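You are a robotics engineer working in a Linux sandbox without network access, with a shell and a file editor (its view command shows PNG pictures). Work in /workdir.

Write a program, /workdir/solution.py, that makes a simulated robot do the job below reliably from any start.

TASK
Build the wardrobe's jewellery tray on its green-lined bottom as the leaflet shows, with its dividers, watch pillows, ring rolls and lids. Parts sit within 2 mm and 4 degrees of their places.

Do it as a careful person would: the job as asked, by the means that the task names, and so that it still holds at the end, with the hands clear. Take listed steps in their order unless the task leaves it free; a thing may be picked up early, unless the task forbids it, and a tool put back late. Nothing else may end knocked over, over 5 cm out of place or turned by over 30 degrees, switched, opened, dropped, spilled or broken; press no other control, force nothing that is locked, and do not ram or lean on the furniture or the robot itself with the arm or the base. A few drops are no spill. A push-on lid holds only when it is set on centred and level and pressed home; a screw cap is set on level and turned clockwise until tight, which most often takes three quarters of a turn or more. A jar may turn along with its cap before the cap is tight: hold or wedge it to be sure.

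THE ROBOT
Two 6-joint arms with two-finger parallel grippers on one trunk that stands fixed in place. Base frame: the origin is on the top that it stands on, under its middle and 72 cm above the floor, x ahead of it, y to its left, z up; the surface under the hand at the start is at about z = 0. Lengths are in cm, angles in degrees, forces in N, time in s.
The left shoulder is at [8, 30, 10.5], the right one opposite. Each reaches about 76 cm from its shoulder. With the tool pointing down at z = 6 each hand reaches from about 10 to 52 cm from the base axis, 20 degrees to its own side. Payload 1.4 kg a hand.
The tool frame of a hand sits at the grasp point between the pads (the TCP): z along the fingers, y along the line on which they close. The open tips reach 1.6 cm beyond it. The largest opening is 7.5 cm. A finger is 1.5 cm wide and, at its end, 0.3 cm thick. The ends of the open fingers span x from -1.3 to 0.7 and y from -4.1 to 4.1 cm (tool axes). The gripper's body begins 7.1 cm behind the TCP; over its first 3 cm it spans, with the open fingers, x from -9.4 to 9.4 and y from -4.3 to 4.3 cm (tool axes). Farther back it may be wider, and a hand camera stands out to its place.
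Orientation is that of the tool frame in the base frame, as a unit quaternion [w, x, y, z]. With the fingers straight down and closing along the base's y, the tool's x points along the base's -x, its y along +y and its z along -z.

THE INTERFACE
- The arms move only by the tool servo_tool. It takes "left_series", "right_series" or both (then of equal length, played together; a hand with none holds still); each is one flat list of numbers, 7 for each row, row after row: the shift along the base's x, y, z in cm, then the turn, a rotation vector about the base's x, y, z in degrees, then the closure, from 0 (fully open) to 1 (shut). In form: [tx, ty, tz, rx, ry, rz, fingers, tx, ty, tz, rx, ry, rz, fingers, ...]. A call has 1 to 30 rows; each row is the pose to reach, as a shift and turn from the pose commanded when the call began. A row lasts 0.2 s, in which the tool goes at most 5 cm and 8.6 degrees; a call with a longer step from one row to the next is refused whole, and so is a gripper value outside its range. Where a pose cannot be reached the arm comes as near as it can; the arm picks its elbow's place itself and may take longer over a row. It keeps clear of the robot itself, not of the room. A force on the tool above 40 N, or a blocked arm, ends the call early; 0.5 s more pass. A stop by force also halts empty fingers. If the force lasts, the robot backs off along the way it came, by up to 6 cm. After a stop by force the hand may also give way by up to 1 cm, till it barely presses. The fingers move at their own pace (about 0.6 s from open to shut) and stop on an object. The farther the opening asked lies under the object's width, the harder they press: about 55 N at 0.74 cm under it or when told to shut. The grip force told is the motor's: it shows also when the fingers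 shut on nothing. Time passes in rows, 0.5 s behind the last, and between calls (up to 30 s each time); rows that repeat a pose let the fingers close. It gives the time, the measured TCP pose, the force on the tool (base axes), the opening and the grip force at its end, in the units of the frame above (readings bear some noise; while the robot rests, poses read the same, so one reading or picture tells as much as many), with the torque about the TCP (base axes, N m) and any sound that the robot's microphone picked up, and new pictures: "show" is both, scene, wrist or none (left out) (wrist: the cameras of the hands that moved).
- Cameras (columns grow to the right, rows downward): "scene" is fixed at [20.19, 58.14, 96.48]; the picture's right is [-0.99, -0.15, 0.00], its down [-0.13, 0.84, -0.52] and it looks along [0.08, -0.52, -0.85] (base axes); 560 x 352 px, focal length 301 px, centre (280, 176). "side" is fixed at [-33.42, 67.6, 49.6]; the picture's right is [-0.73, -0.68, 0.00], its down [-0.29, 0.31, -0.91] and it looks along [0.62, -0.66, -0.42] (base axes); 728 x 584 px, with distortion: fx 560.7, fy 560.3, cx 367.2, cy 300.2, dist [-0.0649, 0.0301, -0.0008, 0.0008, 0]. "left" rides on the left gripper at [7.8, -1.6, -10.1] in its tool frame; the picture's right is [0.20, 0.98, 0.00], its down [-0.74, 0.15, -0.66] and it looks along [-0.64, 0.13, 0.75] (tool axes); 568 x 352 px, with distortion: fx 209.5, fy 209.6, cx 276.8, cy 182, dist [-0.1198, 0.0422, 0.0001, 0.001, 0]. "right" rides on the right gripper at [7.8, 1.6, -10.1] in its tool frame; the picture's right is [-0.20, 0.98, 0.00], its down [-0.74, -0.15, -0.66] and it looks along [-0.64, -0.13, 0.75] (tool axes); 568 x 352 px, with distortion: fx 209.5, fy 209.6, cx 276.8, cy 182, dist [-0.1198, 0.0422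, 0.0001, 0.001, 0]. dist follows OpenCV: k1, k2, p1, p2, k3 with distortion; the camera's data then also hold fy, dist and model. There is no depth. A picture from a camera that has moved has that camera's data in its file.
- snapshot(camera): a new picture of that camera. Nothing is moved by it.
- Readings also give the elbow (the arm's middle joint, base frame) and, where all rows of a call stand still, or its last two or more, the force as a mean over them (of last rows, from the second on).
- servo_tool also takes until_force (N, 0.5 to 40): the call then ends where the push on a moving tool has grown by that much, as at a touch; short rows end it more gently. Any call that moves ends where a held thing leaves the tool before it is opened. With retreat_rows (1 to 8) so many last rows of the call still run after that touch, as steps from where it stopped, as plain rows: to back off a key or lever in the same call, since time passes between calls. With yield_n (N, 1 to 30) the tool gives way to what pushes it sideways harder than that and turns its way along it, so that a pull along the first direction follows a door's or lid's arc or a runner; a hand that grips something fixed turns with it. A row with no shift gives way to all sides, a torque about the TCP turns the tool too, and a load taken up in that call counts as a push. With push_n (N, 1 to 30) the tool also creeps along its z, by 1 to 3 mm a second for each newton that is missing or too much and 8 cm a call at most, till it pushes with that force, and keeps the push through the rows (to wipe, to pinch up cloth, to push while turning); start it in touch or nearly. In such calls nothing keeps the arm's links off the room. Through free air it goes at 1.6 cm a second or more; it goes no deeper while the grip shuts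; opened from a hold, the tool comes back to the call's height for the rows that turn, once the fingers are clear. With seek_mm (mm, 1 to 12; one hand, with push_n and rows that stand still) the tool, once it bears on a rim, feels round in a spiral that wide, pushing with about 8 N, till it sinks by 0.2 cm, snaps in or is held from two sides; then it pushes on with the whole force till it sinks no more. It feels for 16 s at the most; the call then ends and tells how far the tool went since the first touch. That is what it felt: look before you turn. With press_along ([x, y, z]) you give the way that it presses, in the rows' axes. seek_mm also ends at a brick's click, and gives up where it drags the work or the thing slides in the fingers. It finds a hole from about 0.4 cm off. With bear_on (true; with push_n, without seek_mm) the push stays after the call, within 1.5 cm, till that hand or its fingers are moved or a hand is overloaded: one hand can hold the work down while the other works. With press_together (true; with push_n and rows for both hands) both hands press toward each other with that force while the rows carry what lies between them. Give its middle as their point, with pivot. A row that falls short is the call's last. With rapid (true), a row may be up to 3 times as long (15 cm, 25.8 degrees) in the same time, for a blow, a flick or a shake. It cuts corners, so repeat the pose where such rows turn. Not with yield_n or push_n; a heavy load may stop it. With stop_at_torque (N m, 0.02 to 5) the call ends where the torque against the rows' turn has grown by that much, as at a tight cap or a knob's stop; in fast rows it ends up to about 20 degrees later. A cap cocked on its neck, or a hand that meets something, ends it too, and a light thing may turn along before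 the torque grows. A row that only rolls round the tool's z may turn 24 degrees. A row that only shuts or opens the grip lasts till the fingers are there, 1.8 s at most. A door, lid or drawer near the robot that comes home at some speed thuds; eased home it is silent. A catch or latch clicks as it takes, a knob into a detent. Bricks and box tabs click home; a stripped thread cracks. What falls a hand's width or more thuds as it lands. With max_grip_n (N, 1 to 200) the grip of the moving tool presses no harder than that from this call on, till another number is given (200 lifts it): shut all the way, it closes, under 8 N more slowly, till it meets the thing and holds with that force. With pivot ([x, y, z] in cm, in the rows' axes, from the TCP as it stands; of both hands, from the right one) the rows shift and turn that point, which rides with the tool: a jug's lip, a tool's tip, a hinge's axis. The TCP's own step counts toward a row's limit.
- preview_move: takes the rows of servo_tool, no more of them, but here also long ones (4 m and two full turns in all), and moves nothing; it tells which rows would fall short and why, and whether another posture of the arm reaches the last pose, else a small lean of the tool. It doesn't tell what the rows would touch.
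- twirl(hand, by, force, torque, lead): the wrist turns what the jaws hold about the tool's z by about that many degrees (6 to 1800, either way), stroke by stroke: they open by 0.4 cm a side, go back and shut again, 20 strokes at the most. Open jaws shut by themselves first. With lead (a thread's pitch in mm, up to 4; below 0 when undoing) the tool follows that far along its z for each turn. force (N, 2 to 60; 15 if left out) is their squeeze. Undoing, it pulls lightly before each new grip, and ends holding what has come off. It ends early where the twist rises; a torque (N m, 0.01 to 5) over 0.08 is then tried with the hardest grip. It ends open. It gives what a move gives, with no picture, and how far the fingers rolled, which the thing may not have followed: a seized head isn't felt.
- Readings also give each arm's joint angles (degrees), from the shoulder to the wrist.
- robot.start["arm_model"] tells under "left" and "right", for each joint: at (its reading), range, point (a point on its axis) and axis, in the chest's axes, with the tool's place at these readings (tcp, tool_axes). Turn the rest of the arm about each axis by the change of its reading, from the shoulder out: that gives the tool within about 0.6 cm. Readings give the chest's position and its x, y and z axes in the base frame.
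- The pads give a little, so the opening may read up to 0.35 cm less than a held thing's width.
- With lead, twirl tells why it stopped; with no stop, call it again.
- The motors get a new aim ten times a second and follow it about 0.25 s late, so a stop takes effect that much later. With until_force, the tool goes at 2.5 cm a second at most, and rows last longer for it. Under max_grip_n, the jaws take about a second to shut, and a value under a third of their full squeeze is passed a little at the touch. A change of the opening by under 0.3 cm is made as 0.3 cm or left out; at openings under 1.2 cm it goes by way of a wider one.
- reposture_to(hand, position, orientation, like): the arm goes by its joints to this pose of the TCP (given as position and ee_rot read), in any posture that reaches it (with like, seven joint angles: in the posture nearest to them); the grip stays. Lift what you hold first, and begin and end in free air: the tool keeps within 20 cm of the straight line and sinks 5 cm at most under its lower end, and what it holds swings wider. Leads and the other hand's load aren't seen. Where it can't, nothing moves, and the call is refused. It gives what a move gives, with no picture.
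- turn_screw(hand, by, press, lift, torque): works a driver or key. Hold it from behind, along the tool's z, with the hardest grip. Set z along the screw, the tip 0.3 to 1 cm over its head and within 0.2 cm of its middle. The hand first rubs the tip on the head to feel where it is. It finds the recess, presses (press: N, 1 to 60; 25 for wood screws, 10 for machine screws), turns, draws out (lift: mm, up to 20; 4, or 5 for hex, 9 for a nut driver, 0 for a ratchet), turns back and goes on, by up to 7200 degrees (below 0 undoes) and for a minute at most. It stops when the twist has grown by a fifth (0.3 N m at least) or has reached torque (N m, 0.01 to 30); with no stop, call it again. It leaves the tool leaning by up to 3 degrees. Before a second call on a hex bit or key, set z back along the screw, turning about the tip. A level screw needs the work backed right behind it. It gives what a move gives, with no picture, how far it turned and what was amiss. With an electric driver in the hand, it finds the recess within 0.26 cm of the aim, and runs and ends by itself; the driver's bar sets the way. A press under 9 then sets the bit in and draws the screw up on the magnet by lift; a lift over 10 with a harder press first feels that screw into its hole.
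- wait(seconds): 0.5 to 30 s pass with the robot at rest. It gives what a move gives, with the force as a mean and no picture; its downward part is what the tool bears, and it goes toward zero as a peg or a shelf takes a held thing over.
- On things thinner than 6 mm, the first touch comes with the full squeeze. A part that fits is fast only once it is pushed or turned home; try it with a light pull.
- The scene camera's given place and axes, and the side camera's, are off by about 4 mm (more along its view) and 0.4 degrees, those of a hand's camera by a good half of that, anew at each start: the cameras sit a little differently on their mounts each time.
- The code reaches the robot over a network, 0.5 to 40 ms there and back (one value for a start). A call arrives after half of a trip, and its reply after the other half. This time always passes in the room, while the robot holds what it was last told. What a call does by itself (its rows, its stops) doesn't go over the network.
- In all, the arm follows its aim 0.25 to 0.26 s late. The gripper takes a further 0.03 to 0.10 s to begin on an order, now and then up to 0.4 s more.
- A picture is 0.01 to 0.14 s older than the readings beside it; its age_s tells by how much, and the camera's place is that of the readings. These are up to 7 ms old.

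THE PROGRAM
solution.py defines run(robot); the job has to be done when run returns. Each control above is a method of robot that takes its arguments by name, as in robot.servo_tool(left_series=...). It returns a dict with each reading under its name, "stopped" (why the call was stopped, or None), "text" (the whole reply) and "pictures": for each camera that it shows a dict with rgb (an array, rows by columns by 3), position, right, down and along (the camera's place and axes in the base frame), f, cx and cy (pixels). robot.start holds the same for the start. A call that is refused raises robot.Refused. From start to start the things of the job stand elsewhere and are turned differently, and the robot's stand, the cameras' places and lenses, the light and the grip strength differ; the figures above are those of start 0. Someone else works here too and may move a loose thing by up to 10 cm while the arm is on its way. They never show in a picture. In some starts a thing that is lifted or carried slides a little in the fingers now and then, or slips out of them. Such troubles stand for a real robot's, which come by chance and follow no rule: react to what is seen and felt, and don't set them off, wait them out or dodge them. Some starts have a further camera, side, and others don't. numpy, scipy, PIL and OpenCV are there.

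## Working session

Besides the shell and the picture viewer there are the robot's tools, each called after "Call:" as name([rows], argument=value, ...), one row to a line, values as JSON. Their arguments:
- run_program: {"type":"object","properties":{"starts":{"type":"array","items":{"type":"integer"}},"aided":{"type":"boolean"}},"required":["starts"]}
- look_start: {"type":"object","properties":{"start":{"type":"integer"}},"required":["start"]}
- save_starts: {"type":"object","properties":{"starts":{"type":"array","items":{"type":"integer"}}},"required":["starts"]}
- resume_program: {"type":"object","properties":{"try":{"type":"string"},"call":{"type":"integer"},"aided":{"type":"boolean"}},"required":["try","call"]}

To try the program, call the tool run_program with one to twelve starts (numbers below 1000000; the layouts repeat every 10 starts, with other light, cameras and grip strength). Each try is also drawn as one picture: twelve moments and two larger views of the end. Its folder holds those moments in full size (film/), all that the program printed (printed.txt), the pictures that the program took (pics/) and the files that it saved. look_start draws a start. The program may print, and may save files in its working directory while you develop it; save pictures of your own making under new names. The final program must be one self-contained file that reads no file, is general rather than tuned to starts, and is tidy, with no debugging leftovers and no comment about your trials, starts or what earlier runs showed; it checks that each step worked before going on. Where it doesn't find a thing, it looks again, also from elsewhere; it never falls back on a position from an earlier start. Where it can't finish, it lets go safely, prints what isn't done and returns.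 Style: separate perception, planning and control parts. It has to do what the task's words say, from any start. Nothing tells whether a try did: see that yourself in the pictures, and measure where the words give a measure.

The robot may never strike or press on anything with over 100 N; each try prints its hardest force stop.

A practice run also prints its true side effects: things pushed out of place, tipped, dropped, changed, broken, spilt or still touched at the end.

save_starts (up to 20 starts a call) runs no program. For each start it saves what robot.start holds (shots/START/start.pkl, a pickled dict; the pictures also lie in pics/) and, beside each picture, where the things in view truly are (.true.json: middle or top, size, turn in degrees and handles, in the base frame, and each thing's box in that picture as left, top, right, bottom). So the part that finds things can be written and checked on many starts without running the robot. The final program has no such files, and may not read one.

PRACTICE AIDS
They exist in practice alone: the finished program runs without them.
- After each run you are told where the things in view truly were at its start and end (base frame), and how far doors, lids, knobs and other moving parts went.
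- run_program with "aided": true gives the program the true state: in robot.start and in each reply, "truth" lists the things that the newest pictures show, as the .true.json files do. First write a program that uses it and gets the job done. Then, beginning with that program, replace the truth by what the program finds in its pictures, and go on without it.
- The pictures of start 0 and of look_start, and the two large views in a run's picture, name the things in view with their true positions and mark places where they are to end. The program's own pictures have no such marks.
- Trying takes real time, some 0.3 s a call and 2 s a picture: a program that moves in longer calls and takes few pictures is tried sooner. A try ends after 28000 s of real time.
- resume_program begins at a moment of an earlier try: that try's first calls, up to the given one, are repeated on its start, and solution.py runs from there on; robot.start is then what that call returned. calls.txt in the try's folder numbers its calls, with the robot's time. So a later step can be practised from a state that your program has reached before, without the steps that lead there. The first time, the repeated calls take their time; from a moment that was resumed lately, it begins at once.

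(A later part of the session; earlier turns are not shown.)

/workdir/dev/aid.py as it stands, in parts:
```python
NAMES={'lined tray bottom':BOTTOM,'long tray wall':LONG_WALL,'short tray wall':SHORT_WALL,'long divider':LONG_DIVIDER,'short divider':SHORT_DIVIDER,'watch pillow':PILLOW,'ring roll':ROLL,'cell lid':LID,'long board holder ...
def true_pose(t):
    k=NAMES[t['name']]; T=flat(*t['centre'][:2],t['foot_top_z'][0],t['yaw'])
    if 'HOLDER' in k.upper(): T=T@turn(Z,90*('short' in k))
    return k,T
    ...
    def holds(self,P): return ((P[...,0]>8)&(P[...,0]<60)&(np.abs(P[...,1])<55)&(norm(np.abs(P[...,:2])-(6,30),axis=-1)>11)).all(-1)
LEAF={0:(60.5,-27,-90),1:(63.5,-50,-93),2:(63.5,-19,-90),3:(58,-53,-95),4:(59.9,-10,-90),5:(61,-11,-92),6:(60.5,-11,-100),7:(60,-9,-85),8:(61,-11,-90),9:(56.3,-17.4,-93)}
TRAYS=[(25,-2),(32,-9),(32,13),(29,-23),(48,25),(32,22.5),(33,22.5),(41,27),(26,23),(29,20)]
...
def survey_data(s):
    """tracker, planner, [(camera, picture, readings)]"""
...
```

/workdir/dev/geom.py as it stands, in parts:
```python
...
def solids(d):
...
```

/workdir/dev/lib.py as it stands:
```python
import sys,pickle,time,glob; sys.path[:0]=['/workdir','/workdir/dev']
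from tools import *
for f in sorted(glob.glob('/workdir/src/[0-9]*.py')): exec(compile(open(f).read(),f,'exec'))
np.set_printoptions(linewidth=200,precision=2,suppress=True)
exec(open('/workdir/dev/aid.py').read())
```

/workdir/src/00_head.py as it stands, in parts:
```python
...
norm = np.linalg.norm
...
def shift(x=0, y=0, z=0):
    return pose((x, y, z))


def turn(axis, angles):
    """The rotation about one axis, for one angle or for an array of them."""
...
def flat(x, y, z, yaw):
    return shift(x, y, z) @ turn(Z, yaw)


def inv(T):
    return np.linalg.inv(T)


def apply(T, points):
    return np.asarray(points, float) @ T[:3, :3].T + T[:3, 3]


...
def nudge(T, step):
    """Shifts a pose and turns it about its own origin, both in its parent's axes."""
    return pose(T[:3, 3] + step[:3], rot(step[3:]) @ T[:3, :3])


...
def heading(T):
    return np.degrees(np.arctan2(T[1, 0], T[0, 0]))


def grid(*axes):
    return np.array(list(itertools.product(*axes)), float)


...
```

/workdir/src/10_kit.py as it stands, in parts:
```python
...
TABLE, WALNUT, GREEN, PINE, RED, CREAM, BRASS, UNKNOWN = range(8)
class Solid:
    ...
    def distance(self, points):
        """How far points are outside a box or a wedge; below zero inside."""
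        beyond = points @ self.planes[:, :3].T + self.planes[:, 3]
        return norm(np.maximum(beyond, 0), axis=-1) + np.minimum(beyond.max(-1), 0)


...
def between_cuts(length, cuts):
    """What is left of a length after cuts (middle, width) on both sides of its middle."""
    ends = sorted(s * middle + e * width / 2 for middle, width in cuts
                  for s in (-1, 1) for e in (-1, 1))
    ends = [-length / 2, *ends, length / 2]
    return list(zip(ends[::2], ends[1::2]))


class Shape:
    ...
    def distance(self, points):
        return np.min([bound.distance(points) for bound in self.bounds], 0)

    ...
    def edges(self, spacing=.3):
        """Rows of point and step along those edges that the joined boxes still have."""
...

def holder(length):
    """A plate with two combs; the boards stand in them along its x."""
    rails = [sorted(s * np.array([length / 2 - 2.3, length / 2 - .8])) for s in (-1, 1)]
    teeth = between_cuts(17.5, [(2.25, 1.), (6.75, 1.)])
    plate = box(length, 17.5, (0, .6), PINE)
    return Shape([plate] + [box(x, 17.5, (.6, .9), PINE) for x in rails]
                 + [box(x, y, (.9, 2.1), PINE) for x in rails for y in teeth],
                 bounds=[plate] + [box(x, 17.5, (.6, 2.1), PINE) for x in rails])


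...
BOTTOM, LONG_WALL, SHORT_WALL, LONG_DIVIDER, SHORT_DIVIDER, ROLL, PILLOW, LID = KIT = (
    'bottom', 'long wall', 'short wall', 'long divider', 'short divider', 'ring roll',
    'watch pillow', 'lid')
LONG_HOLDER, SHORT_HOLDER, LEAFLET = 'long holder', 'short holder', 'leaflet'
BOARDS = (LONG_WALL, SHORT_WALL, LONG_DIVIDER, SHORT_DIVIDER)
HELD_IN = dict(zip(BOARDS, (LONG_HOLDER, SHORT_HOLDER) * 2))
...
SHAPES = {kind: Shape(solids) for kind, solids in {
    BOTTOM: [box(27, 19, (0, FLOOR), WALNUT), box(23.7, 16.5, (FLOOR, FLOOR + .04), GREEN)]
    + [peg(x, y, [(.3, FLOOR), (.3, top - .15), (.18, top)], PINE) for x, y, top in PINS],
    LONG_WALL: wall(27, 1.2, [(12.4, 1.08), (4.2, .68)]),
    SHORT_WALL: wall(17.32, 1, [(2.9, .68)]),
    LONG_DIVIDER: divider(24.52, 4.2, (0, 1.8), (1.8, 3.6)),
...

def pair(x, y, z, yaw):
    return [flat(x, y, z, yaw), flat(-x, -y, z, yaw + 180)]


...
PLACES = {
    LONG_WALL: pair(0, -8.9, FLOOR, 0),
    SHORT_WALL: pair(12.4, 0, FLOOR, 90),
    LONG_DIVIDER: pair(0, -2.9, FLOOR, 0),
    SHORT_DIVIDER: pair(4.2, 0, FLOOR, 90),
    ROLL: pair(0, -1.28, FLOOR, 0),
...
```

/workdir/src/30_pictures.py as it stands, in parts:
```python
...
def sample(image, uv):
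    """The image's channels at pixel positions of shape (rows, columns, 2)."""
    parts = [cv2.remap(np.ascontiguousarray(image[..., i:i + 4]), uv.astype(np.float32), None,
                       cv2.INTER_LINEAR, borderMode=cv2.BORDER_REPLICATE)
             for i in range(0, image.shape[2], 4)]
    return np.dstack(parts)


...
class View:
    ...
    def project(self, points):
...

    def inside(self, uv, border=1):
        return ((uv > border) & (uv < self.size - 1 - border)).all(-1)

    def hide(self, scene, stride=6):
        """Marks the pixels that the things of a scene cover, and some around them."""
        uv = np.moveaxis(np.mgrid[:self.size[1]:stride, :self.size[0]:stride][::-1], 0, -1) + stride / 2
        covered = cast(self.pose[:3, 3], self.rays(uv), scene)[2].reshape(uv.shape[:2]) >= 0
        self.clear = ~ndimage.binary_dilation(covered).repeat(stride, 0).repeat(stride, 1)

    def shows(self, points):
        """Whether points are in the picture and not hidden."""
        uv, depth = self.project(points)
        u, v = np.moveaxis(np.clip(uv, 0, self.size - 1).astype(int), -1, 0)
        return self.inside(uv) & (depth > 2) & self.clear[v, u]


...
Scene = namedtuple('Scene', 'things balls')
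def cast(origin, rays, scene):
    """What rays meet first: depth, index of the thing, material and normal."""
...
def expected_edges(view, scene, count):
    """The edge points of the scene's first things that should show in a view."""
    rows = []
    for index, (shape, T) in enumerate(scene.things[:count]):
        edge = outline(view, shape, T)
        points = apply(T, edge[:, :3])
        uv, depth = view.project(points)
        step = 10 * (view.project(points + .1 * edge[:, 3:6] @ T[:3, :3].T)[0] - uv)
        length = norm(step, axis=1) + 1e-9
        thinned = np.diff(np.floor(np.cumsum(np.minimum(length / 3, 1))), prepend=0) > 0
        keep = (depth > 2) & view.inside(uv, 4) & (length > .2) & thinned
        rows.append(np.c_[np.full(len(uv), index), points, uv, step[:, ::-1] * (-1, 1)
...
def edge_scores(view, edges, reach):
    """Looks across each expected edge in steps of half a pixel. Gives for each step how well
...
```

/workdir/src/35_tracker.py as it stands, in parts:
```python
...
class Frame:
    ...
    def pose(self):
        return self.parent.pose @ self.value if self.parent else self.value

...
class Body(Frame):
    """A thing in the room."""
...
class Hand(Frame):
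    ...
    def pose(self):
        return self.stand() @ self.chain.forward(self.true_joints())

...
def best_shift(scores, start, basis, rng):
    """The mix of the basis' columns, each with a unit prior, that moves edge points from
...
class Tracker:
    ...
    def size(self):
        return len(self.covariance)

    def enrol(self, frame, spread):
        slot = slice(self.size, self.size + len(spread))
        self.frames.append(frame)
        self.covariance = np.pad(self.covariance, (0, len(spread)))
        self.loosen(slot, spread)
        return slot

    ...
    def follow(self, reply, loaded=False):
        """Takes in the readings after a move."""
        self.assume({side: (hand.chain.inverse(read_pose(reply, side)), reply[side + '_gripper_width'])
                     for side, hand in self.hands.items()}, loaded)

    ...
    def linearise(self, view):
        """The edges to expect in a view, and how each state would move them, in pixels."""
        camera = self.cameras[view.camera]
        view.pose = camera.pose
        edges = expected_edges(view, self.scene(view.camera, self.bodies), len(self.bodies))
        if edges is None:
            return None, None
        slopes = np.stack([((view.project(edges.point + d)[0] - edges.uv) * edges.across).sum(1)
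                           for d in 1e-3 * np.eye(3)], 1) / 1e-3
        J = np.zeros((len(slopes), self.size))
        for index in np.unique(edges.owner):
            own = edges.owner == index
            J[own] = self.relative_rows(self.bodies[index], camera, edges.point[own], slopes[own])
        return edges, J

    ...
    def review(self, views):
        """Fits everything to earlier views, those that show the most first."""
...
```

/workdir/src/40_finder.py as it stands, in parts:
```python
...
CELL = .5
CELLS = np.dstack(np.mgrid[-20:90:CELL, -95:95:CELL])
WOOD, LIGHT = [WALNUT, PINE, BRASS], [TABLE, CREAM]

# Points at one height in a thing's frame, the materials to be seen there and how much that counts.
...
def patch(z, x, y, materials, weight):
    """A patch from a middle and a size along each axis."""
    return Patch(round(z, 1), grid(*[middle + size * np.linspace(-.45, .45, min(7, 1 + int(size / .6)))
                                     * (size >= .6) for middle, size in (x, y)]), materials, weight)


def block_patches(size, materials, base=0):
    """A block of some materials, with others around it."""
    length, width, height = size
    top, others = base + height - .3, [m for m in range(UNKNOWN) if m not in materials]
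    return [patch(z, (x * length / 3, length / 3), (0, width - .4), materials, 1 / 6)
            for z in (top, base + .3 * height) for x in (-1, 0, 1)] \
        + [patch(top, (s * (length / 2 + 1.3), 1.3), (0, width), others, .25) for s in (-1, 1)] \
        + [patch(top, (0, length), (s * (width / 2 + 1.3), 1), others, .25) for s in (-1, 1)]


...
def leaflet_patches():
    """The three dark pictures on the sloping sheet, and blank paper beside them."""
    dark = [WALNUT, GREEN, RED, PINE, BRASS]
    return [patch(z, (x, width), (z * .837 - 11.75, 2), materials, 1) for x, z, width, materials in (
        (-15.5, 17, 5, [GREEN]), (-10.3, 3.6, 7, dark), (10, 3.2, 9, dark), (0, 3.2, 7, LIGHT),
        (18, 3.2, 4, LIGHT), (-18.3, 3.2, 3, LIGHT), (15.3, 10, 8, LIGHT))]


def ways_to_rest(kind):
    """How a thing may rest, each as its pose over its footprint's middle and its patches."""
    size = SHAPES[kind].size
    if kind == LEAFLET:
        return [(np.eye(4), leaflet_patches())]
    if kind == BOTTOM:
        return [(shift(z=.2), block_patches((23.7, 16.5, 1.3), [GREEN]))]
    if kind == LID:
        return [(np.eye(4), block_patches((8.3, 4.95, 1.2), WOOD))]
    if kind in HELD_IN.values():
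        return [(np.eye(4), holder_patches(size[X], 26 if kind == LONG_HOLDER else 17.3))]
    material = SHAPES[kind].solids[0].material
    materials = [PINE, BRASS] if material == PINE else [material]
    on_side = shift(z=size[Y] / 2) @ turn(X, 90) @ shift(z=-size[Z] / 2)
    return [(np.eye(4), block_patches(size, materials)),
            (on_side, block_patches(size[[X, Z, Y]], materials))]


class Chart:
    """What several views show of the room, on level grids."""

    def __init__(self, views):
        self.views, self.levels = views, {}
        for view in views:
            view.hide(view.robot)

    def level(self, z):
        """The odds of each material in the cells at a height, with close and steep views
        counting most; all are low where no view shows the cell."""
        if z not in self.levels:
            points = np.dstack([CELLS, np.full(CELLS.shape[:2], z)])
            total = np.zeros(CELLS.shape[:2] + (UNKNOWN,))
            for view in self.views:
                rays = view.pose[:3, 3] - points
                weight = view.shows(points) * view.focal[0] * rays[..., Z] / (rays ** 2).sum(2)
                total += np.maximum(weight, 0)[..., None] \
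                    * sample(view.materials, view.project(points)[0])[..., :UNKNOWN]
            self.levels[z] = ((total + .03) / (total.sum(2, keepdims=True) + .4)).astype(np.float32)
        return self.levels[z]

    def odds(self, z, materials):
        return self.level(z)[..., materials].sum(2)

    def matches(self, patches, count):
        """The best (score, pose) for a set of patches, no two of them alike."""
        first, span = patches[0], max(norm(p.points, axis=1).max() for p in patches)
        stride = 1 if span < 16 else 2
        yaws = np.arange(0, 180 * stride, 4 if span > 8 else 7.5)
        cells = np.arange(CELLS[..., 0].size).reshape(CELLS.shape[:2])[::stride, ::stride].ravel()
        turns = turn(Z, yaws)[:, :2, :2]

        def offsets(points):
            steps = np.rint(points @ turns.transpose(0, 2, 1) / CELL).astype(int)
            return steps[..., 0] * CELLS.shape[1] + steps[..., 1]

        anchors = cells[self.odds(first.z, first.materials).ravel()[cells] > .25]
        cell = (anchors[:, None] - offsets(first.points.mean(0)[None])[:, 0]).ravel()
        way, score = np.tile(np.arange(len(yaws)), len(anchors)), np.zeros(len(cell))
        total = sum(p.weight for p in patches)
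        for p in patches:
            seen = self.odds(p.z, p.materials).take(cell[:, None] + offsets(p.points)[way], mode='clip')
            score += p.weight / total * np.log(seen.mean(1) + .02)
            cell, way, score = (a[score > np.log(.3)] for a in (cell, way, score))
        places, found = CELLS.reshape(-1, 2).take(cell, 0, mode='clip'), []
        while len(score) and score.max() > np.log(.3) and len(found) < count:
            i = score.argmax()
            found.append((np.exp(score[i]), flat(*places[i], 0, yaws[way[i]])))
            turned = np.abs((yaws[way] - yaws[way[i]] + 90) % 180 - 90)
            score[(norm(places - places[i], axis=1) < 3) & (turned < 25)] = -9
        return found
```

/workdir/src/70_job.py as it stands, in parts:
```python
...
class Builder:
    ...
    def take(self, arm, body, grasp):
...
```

View /workdir/tmp/a.png

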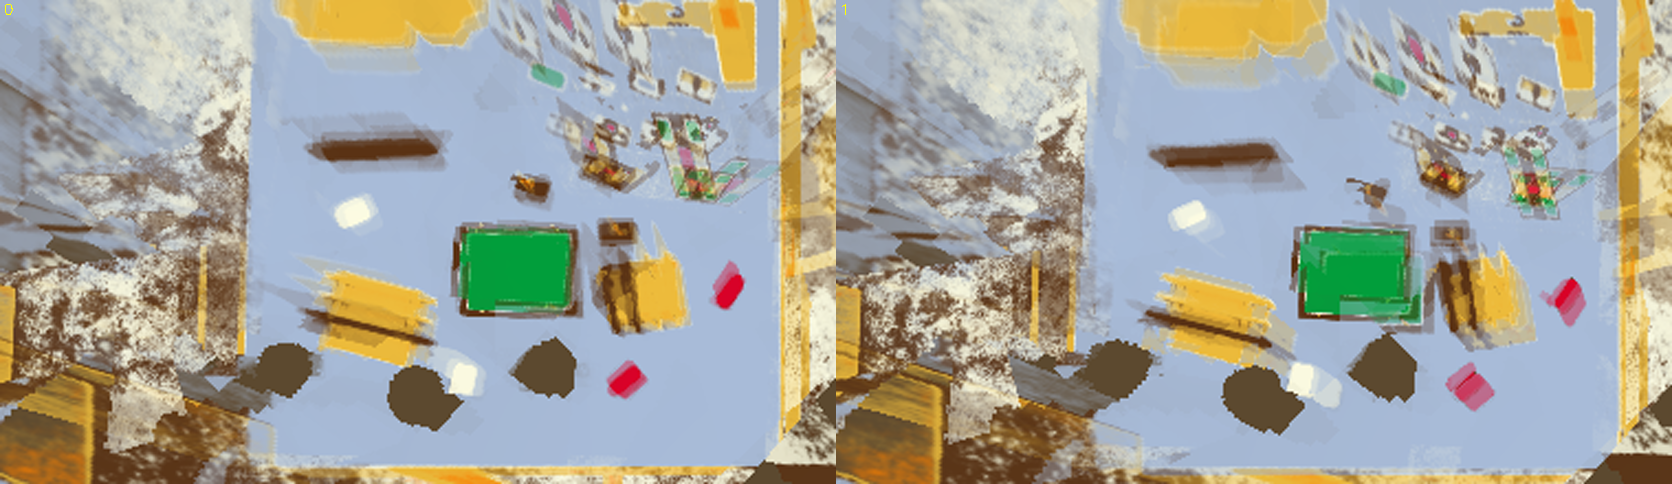

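```bash
cd /workdir; python - <<'EOF'
p='/workdir/src/40_finder.py'; s=open(p).read()
a=s.index("class Chart:")
s=s[:a]+'''class Chart:
    """What several views show of the room, on level grids."""

    def __init__(self, views):
        self.views, self.levels = views, {}
        for view in views:
            view.hide(view.robot)

    def blend(self, z, images):
        """Sums an image of each view over the cells at a height; close, steep views count most."""
        points, total = np.dstack([CELLS, np.full(CELLS.shape[:2], z)]), 0
        for view, image in zip(self.views, images):
            rays = view.pose[:3, 3] - points
            weight = view.shows(points) * view.focal[0] * rays[..., Z] / (rays ** 2).sum(2)
            total = total + np.maximum(weight, 0)[..., None] * sample(image, view.project(points)[0])
        return total

    def odds(self, z, materials):
        """The odds of some materials in the cells at a height; low where no view shows them."""
        if z not in self.levels:
            total = self.blend(z, [view.materials[..., :UNKNOWN] for view in self.views])
            self.levels[z] = ((total + .03) / (total.sum(2, keepdims=True) + .4)).astype(np.float32)
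        return self.levels[z][..., materials].sum(2)

    def table(self):
        """The cells of the table top: the outline of the largest area with its cool hue."""
        cool, seen = cv2.split(self.blend(0, [np.dstack(
            [view.materials[..., TABLE] * (view.warmth < .06), 1 - view.materials[..., UNKNOWN]])
            for view in self.views]))
        areas = ndimage.label(ndimage.binary_opening(cool > .55 * seen + .1, iterations=3))[0]
        largest = np.argwhere(areas == 1 + np.bincount(areas.ravel())[1:].argmax())
        outline = cv2.convexHull(largest[:, ::-1].astype(np.int32))
        return cv2.fillConvexPoly(np.zeros(areas.shape, np.uint8), outline, 1) > 0

    def matches(self, patches, allowed, count):
        """The best (score, pose) for a set of patches in some cells, no two of them alike."""
        first, span = patches[0], max(norm(p.points, axis=1).max() for p in patches)
        yaws = np.arange(0, 360 if span > 20 else 180, 4 if span > 8 else 7.5)
        turns = turn(Z, yaws)[:, :2, :2].transpose(0, 2, 1)

        def offsets(points):
            return np.rint(points @ turns / CELL).astype(int) @ (CELLS.shape[1], 1)

        anchors = np.flatnonzero(self.odds(first.z, first.materials) > .25)
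        cell = (anchors[:, None] - offsets(first.points.mean(0)[None])[:, 0]).ravel()
        way, score = np.tile(np.arange(len(yaws)), len(anchors)), allowed.take(cell, mode='clip') * 1.
        for p in patches:
            cell, way, score = (a[score > LEAST_MATCH] for a in (cell, way, score))
            seen = self.odds(p.z, p.materials).take(cell[:, None] + offsets(p.points)[way], mode='clip')
            score *= seen.mean(1) ** p.weight
        places, found = CELLS.reshape(-1, 2)[cell], []
        while len(found) < count and (score > LEAST_MATCH).any():
            i = score.argmax()
            found.append((score[i], flat(*places[i], 0, yaws[way[i]])))
            turned = np.abs((yaws[way] - yaws[way[i]] + 90) % 180 - 90)
            score[(norm(places - places[i], axis=1) < 3.5) & (turned < 60)] = 0
        return found


def cell_values(chart, points):
    index = np.clip(np.rint((points[..., :2] - CELLS[0, 0]) / CELL), 0, np.array(chart.shape) - 1)
    return chart[tuple(np.moveaxis(index.astype(int), -1, 0))]


def mark_evidence(body, T, view, others):
    """How much a view speaks for a board's grooves, notches and holes being where they are in
    pose T: they should look different from the wood beside them."""
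    points, normals = apply(T, MARKS[body.kind][:, :3]), MARKS[body.kind][:, 3:] @ T[:3, :3].T
    inward = -np.sign(MARKS[body.kind][:, :1]) * T[:3, X]
    rays = view.pose[:3, 3] - points
    lines = points[:, None] + np.array([-.2, 0, .2, 1.3, 1.7])[:, None] * inward[:, None]
    uv, depth = view.project(lines)
    scene = Scene([(b.shape, b.pose) for b in others] + view.robot.things, view.robot.balls)
    free = cast(view.pose[:3, 3], -rays, scene)[0] > 1
    facing = np.clip((rays * normals).sum(1) / norm(rays, axis=1) - .2, 0, .5)
    weight = free * view.inside(uv).all(1) * (depth.min(1) > 2) * facing \\
        * np.clip(norm(uv[:, 3] - uv[:, 1], axis=1) / 1.3 - 2, 0, 8)
    colours = sample(view.rgb, uv) + 8
    beside = colours[:, 3:].mean(1, keepdims=True)
    contrast = (norm(colours[:, :3] - beside, axis=2) / norm(beside, axis=2)).max(1)
    return weight @ (np.minimum(contrast, .45) - .2)


class Finder:
    """Keeps the tracker's list of things complete and true."""

    def __init__(self, tracker):
        self.tracker, self.table, self.rng = tracker, None, np.random.default_rng(0)

    def missing(self, kinds=tuple(SHAPES)):
        return [kind for kind in kinds if len(self.tracker.all(kind)) < 1 + (kind in PLACES)]

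    def fit(self, shape, T, views, spread):
        """Slides and turns a shape onto its edges in the views that show it best. Gives its pose
        and the share of its edges that are met."""
        others = [(body.shape, body.pose) for body in self.tracker.bodies]
        middle, share = apply(T, shape.middle), 0

        def edges_in(view):
            scene = Scene([(shape, T)] + others + view.robot.things, view.robot.balls)
            return expected_edges(view, scene, 1)

        views = [view for view in views if view.shows(apply(T, shape.skin)).mean() > .3]
        views.sort(key=lambda v: norm(v.pose[:3, 3] - middle) / v.focal[0])
        for sizes in (np.array(spread), .3 * np.array(spread)):
            rows = []
            for view in views[:4]:
                if (edges := edges_in(view)) is not None:
                    slopes, strong = view.slopes(edges), edges.worth > .5
                    J = np.c_[slopes[:, :2], np.radians(np.cross(edges.point - T[:3, 3], slopes)[:, Z])]
                    rows.append(np.c_[J * sizes, edge_scores(view, edges, 16)[0]][strong])
            if sum(map(len, rows)) < 12:
                return T, 0
            J, scores = np.split(np.vstack(rows), [3], axis=1)
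            step = best_shift(scores, np.zeros(len(J)), J, self.rng)
            T = nudge(T, np.r_[step[:2] * sizes[:2], 0, 0, 0, step[2] * sizes[2]])
            off = (np.arange(scores.shape[1]) - scores.shape[1] // 2) / 2 - (J @ step)[:, None]
            share = (np.minimum(1, 2 * scores) * np.exp(-.5 * (off / 1.5) ** 2)).max(1).mean()
        return T, share

    def guesses(self, kind, chart):
        """Yields (score, pose, spread) for where a thing may be."""
        for rest, patches in ways_to_rest(kind):
            for score, T in chart.matches(patches, self.table, 4):
                yield score, T @ rest, (.7, .7, 3 + 40 / SHAPES[kind].size[X])
        for holder in self.tracker.all(HELD_IN.get(kind)):
            for y in SLOTS:
                T = holder.pose @ shift(0, y, SLOT_FLOOR)
                top = apply(T, grid(np.linspace(-7, 7, 9), (0,), (0,)))
                odds = chart.odds(round(SHAPES[kind].size[Z] + .5, 1), materials_of(kind))
                yield cell_values(odds, top).mean(), T, (.5, .3, 1)

    def overlaps(self, shape, T):
        core = apply(T, shape.middle + .7 * (shape.skin - shape.middle))
        return any(body.shape.distance(apply(inv(body.pose), core)).min() < -.1
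                   or shape.distance(apply(inv(T), body.middle)) < -.1 for body in self.tracker.bodies
                   if body.kind not in (BOTTOM, LONG_HOLDER, SHORT_HOLDER) or T[Z, 3] < .5)

    def find(self, kinds, chart, rough=False):
        """Adds the missing things of some kinds, the best match first."""
        found = []
        for kind in self.missing(kinds):
            for score, T, spread in self.guesses(kind, chart):
                if score > LEAST_MATCH and not self.overlaps(SHAPES[kind], T):
                    T, share = (T, 1) if rough else self.fit(SHAPES[kind], T, chart.views, spread)
                    found.append((score * share ** 2, share, kind, T))
        for merit, share, kind, T in sorted(found, key=lambda f: -f[0]):
            if self.missing([kind]) and share > .4 and merit > (.3 if rough else .08) and not self.overlaps(SHAPES[kind], T):
                spread = np.array([.3, .3, .03, .3, .3, 1.5]) * (3 if rough else 1) ** np.array([1, 1, 0, 0, 0, 1])
                spread[2:5] = (.2, .7, .7) if kind == BOTTOM else spread[2:5]
                Body(self.tracker, kind, T, spread).merit = merit, share
            else: self.rejected.append((merit, share, kind, T))

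    def turn_right(self, body, views, bias=0):
        """Turns a board's model to the way round that its marks show. Tells whether that was
        another than before, and by how much evidence it leads."""
        about = pose(body.shape.middle)
        ways = [np.eye(4)] + [about @ turn(axis, 180) @ inv(about) for axis in (Z, X, Y)]
        ways = ways[:2] if body.kind == SHORT_WALL or body.pose[Z, Z] > .8 and body.parent is None else ways
        others = [b for b in self.tracker.bodies if b is not body]
        evidence = [sum(mark_evidence(body, body.pose @ way, view, others) for view in views) for way in ways]
        body.evidence = np.array(evidence)
        best = np.argmax(evidence + bias * np.eye(len(ways))[0])
        body.value = body.value @ ways[best]
        return best > 0

    def take_stock(self, views):
        """Drops the loose things that the views do not show, and looks for all that are missing."""
        self.rejected = []
        if self.table is None:
            chart = Chart(views)
            self.table = chart.table()
            self.find((BOTTOM, LEAFLET, ROLL, PILLOW, LID), chart, rough=True)
        self.tracker.review(views)
        chart = Chart(views)
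        self.find((BOTTOM, LEAFLET), chart, rough=True)
        self.find((LONG_HOLDER, SHORT_HOLDER), chart)
        self.find(PLACES, chart)
        for body in self.tracker.bodies:
            if body.kind in BOARDS and body.parent is None:
                self.turn_right(body, views)
        return self.tracker.review(views)
'''
s=s.replace("WOOD, LIGHT = [WALNUT, PINE, BRASS], [TABLE, CREAM]\n","""LEAST_MATCH = .15
WOOD, LIGHT = [WALNUT, PINE, BRASS], [TABLE, CREAM]
""")
s=s.replace('''    material = SHAPES[kind].solids[0].material
    materials = [PINE, BRASS] if material == PINE else [material]
''','''    materials = materials_of(kind)
''')
s=s.replace('''def ways_to_rest(kind):''','''def materials_of(kind):
    material = SHAPES[kind].solids[0].material
    return [PINE, BRASS] if material == PINE else [material]


def ways_to_rest(kind):''')
s=s.replace("2), materials, 1) for x, z","2), materials, .3) for x, z")
s=s.replace("others, .25) for s in (-1, 1)] \\\n        + [patch(top, (0, length)","others, .35) for s in (-1, 1)] \\\n        + [patch(top, (0, length)")
s=s.replace("materials, 1 / 6)","materials, .2)")
open(p,'w').write(s)
p='/workdir/src/10_kit.py'; s=open(p).read()
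s=s.replace("between_cuts(17.5, [(2.25, 1.), (6.75, 1.)])","between_cuts(17.5, [(y, 1) for y in SLOTS if y > 0])")
s=s.replace("def holder(length):","SLOTS, SLOT_FLOOR = (-6.75, -2.25, 2.25, 6.75), .9\n\n\ndef holder(length):")
s=s.replace('''

def pair(x, y, z, yaw):''','''

def marks(*groups):
    return np.vstack([np.c_[grid(*where), np.tile(normal, (len(grid(*where)), 1))]
                      for *where, normal in groups])


# Points in the grooves, notches and holes that tell which way round a board is, each with the
# normal of its face.
MARKS = {
    LONG_WALL: marks(((-12.4, -4.2, 4.2, 12.4), (.6,), (.7, 2.2, 3.8), (0, 1, 0)),
                     ((-12.4, -4.2, 4.2, 12.4), (.42,), (4.5,), (0, 0, 1)),
                     ((-8.5, 8.5), (-.1, 0, .1), (0,), (0, 0, -1))),
    SHORT_WALL: marks(((-2.9, 2.9), (.5,), (.7, 2.2, 3.8), (0, 1, 0)),
                      ((-2.9, 2.9), (.32,), (4.5,), (0, 0, 1))),
    LONG_DIVIDER: marks(*[((-4.2, 4.2), (.3 * s,), (2.4, 3), (0, s, 0)) for s in (-1, 1)]),
    SHORT_DIVIDER: marks(*[((-2.9, 2.9), (.3 * s,), (.6, 1.2), (0, s, 0)) for s in (-1, 1)]),
}


def pair(x, y, z, yaw):''')
open(p,'w').write(s)
p='/workdir/src/35_tracker.py'; s=open(p).read()
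s=s.replace('''        slopes = np.stack([((view.project(edges.point + d)[0] - edges.uv) * edges.across).sum(1)
                           for d in 1e-3 * np.eye(3)], 1) / 1e-3
        J = np.zeros((len(slopes), self.size))
''','''        slopes, J = view.slopes(edges), np.zeros((len(edges.uv), self.size))
''')
s=s.replace('''    def enrol(self''','''    def all(self, kind):
        return [body for body in self.bodies if body.kind == kind]

    def enrol(self''')
s=s.replace('''        edges = expected_edges(view, self.scene(view.camera, self.bodies), len(self.bodies))
''','''        edges = expected_edges(view, self.scene(view.camera, self.bodies), len(self.bodies))
''')
open(p,'w').write(s)
p='/workdir/src/30_pictures.py'; s=open(p).read()
s=s.replace('''    def inside(self''','''    def slopes(self, edges):
        """How far edge points move across their edges, in pixels, for a cm along each base axis."""
        return np.stack([((self.project(edges.point + d)[0] - edges.uv) * edges.across).sum(1)
                         for d in 1e-3 * np.eye(3)], 1) / 1e-3

    def inside(self''')
s=s.replace("    rows = []\n    for index, (shape, T) in enumerate(scene.things[:count]):","    rows = [np.zeros((0, 10))]\n    for index, (shape, T) in enumerate(scene.things[:count]):")
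open(p,'w').write(s)
p='/workdir/dev/aid.py'; s=open(p).read()
s=s.replace("LEAF={0:(60.5,-27,-90),1:(63.5,-50,-93),2:(63.5,-19,-90),3:(58,-53,-95),4:(59.9,-10,-90),5:(61,-11,-92),6:(60.5,-11,-100),7:(60,-9,-85),","LEAF={0:(60.4,-24.9,-90),1:(63.5,-50,-93),2:(63.2,-22.4,-93),3:(56.8,-54.3,-94),4:(59.9,-10,-90),5:(59.4,-9.6,-92),6:(63,-2.5,-94),7:(61.3,-8,-84),")
s+='''
def body_error(b,things):
    best=(99,0,0)
    for t in things:
        if NAMES.get(t['name'])==b.kind:
            G=true_pose(t)[1]; per=360 if b.kind in (LONG_WALL,SHORT_WALL,LEAFLET) else 180
            best=min(best,(norm(np.array(t['centre'][:2])-b.middle[:2]),abs((heading(G)-heading(b.pose)+per/2)%per-per/2),b.middle[2]-t['centre'][2]))
    return best
def short(kind): return kind[0]+kind.split()[-1][:2]
'''
open(p,'w').write(s)
EOF
cat > dev/t15.py <<'EOF'
exec(open('/workdir/dev/lib.py').read())
for s in map(int,sys.argv[1:]):
    tr,pl,shots,things=survey_data(s); views=[]; t0=time.time()
    for c,p,r in shots:
        if c=='side' and s%2==int('NOSIDE' in __import__('os').environ)-0 and 'SIDE' not in __import__('os').environ: continue
        tr.follow(r); views.append(tr.view(c,p))
    F=Finder(tr); sup=F.take_stock(views)
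    print(s,'%.0fs'%(time.time()-t0),'MISSING',F.missing(),*['%s %.2f/%.1f(%.1f,%d%s)'%(short(b.kind),*b.merit,*body_error(b,things)[:2],',z%.1f'%body_error(b,things)[2] if abs(body_error(b,things)[2])>.4 else '') for b in tr.bodies])
    print('   ev',*[b.evidence.round(1) for b in tr.bodies if b.kind in BOARDS[:2]],'rej',*['%s %.2f/%.1f@%d,%d'%(short(k),m,sh,*T[:2,3]) for m,sh,k,T in sorted([r for r in F.rejected if r[1]<1],key=lambda r:-r[0])[:4]])
EOF
(python dev/t15.py 40 41 42 43 44 > tmp/o1 2>&1 &  python dev/t15.py 45 46 47 48 49 > tmp/o2 2>&1; wait); cat tmp/o1 tmp/o2 | cut -c1-520
```

```text
40 39s MISSING [] lli 0.79/1.0(0.1,0) bbo 0.79/1.0(0.1,0) lli 0.77/1.0(0.1,0) lle 0.76/1.0(0.4,2) rro 0.73/1.0(0.2,0) rro 0.70/1.0(0.2,0) wpi 0.62/1.0(0.4,0) wpi 0.58/1.0(0.1,0) lho 0.16/0.5(0.2,0) sho 0.15/0.4(0.2,0) swa 0.56/0.8(0.1,0) swa 0.56/0.8(0.1,0) ldi 0.49/0.7(0.2,0) lwa 0.47/0.7(0.3,0) sdi 0.44/0.7(0.2,0) sdi 0.38/0.7(0.2,0) lwa 0.30/0.6(0.2,0) ldi 0.27/0.6(0.2,0)
   ev [-2.1  4.5] [ 3.8 -4.1] [ 1.3 -3.9] [-2.6  7.2] rej lwa 0.28/0.7@21,35 ldi 0.18/0.6@36,32 sdi 0.16/0.6@27,-30 ldi 0.15/0.5@33,35
41 51s MISSING [] lle 0.80/1.0(99.0,0) bbo 0.73/1.0(0.5,0) rro 0.67/1.0(0.5,0) lli 0.64/1.0(0.4,0) lli 0.62/1.0(0.5,0) rro 0.61/1.0(0.5,0) wpi 0.50/1.0(0.7,19) wpi 0.45/1.0(0.5,1) lho 0.25/0.5(0.4,0) sho 0.16/0.5(0.5,0) sdi 0.85/0.9(0.5,0) ldi 0.78/0.9(0.4,0) sdi 0.77/0.9(0.5,0) lwa 0.75/0.9(0.4,0) swa 0.65/0.8(0.4,0) ldi 0.63/0.8(0.4,0) swa 0.57/0.8(0.4,0) lwa 0.53/0.9(0.5,0)
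   ev [-3.8  5. ] [-3.5  8.4] [ 6.4 -2.8] [ 3.7 -4. ] rej swa 0.34/0.8@12,9 lwa 0.32/0.7@24,19 swa 0.29/0.7@9,0 sdi 0.23/0.7@85,-63
42 27s MISSING [] bbo 0.83/1.0(0.3,0) lli 0.81/1.0(0.4,0) lli 0.70/1.0(0.3,0) rro 0.65/1.0(0.5,0) rro 0.62/1.0(0.2,1) wpi 0.61/1.0(0.3,1) lle 0.55/1.0(1.3,1) wpi 0.52/1.0(0.9,15) lho 0.30/0.6(0.4,0) sho 0.19/0.5(0.3,0) lwa 0.75/0.9(0.3,0) sdi 0.70/0.9(0.4,0) sdi 0.54/0.8(0.3,0) swa 0.52/0.7(0.3,0) lwa 0.52/0.8(0.4,0) ldi 0.52/0.7(0.3,0) swa 0.45/0.7(0.3,0) ldi 0.40/0.6(0.3,0)
   ev [12.7 -3. ] [-0.2  4.8] [-3.   5.6] [ 1.2 -1.6] rej swa 0.41/0.9@14,51 sdi 0.25/0.7@19,-13 lwa 0.25/0.7@14,50 swa 0.23/0.7@16,41
43 37s MISSING [] lle 0.83/1.0(1.8,2) rro 0.79/1.0(0.4,0) bbo 0.76/1.0(0.6,0) lli 0.72/1.0(0.5,0) wpi 0.68/1.0(0.6,0) rro 0.67/1.0(0.6,0) lli 0.67/1.0(0.6,0) wpi 0.60/1.0(0.6,0) lho 0.27/0.6(0.6,0) sho 0.22/0.5(0.7,0) ldi 0.73/0.9(0.6,0) lwa 0.68/0.8(0.6,0) ldi 0.67/0.8(0.6,0) sdi 0.65/0.9(0.7,0) swa 0.63/0.8(0.6,0) swa 0.60/0.8(0.6,0) sdi 0.54/0.8(0.6,0) lwa 0.33/0.8(0.7,0)
   ev [ 3.7 -5.3] [ 1.3 -1.6] [-0.2  1.4] [-12.8  -0.3] rej sdi 0.26/0.8@24,12 sdi 0.25/0.7@16,-52 sdi 0.23/0.7@7,9 lwa 0.21/0.6@14,11
44 40s MISSING [] lli 0.72/1.0(0.7,0) bbo 0.70/1.0(1.0,0) lle 0.70/1.0(0.8,2) lli 0.65/1.0(0.5,3) rro 0.65/1.0(0.5,0) wpi 0.63/1.0(0.7,1) wpi 0.62/1.0(1.4,9,z0.6) rro 0.50/1.0(0.5,0) lho 0.20/0.5(1.2,0) sho 0.15/0.4(0.7,0) ldi 0.82/0.9(1.3,0) ldi 0.73/0.9(1.3,0) sdi 0.70/0.9(0.5,0) sdi 0.62/0.9(0.5,0) swa 0.58/0.8(0.5,0) swa 0.49/0.7(0.6,0) lwa 0.46/0.7(1.2,0) lwa 0.38/0.6(1.2,0)
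   ev [-1.6  1.9] [ 2.1 -2.3] [ 5.9 -3. ] [-2.9  5.9] rej lwa 0.20/0.6@17,55 lwa 0.17/0.5@12,55 ldi 0.17/0.6@24,56 ldi 0.15/0.6@26,52
45 42s MISSING [] bbo 0.75/1.0(0.1,0) rro 0.67/1.0(0.2,1) lli 0.67/1.0(0.1,0) lle 0.65/1.0(1.1,7) lli 0.61/1.0(0.1,0) wpi 0.59/1.0(0.1,0) rro 0.58/1.0(0.3,0) wpi 0.58/1.0(0.1,1) lho 0.26/0.6(0.1,0) sho 0.17/0.5(0.1,0) lwa 0.57/0.9(0.1,0) lwa 0.55/0.7(0.1,0) swa 0.37/0.6(0.1,0) swa 0.34/0.6(0.1,0) ldi 0.28/0.7(1.1,0) sdi 0.26/0.8(63.0,61,z-0.9) sdi 0.16/0.6(0.2,0) ldi 0.11/0.5(0.3,1)
   ev [23.  -7.1] [-7.5  4. ] [-1.5 -0.9] [ 3.2 -2.5] rej ldi 0.35/0.8@35,55 lwa 0.24/0.7@8,55 lwa 0.21/0.6@22,53 sdi 0.16/0.6@31,48
46 45s MISSING [] bbo 0.88/1.0(0.2,0) rro 0.83/1.0(0.2,0) lli 0.81/1.0(0.1,0) rro 0.75/1.0(0.2,0) lli 0.73/1.0(0.1,0) wpi 0.73/1.0(0.2,0) wpi 0.66/1.0(0.2,0) lle 0.63/1.0(0.7,2) sho 0.38/0.7(0.1,0) lho 0.32/0.7(0.5,0) swa 0.80/0.9(0.2,0) swa 0.79/0.9(0.2,0) lwa 0.71/0.9(0.4,0) lwa 0.61/0.8(0.4,0) ldi 0.57/0.8(0.3,0) sdi 0.42/0.8(0.1,0) sdi 0.40/0.7(0.2,0) ldi 0.34/0.7(0.3,0)
   ev [ 1.1 -0.8] [-1.5  2. ] [ 5.4 -0.3  1.   6.8] [ 1.4 -2.4] rej lwa 0.42/0.8@12,55 swa 0.39/0.9@2,68 swa 0.34/0.8@0,59 sdi 0.29/0.8@13,-8
47 32s MISSING [] bbo 0.88/1.0(0.2,0) rro 0.82/1.0(0.2,0) lli 0.77/1.0(0.2,0) lli 0.76/1.0(0.3,0) lle 0.67/1.0(1.6,4) wpi 0.65/1.0(0.2,2) rro 0.64/1.0(0.1,0) wpi 0.63/1.0(0.1,3) lho 0.31/0.6(0.2,0) sho 0.17/0.5(0.3,0) lwa 0.70/0.8(0.2,0) ldi 0.67/0.9(0.2,0) lwa 0.67/0.9(0.2,0) swa 0.63/0.9(0.3,0) sdi 0.62/0.9(0.3,0) sdi 0.58/0.9(0.3,0) swa 0.56/0.9(0.3,0) ldi 0.53/0.8(0.2,0)
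   ev [-3.5 13. ] [  1.6 -10.3] [ 3.  -3.3] [-4.4  3.1] rej sdi 0.29/0.8@31,48 lwa 0.25/0.7@0,49 lwa 0.25/0.6@24,55 swa 0.23/0.7@0,49
48 18s MISSING ['long wall', 'short wall', 'short divider', 'ring roll', 'lid', 'short holder'] bbo 0.85/1.0(0.6,0) wpi 0.72/1.0(0.2,0) lle 0.58/1.0(99.0,0) wpi 0.56/1.0(0.3,11) lli 0.52/1.0(44.6,1) lho 0.39/0.7(0.4,0) ldi 0.62/0.8(0.6,0) ldi 0.58/0.8(0.6,0) sdi 0.12/0.5(66.0,77,z-0.9) swa 0.09/0.4(40.0,91,z-2.7)
   ev [-6.5 -0.5] rej ldi 0.24/0.8@36,56 lwa 0.21/0.7@52,42 sho 0.12/0.5@29,60 ldi 0.12/0.4@25,57
49 55s MISSING ['long wall'] bbo 0.76/1.0(0.3,0) rro 0.72/1.0(0.4,0) wpi 0.71/1.0(0.3,0) wpi 0.67/1.0(0.1,0) rro 0.66/1.0(0.3,5) lle 0.57/1.0(0.7,1) lli 0.55/1.0(0.4,21) lli 0.51/1.0(0.3,0) lho 0.33/0.7(0.2,0) sho 0.21/0.5(0.4,0) lwa 0.77/0.9(0.1,0) ldi 0.63/0.9(0.2,0) swa 0.49/0.7(0.3,0) sdi 0.43/0.7(0.4,0) ldi 0.40/0.8(0.2,0) swa 0.37/0.9(58.1,90,z-2.7) sdi 0.33/0.8(0.3,0)
   ev [-3.9  6.7] [ 0.6 -1.8] [-1.2 -0.1] rej swa 0.36/0.6@22,-11 lwa 0.35/0.7@18,54 swa 0.28/0.7@18,59 sdi 0.28/0.8@26,65
```

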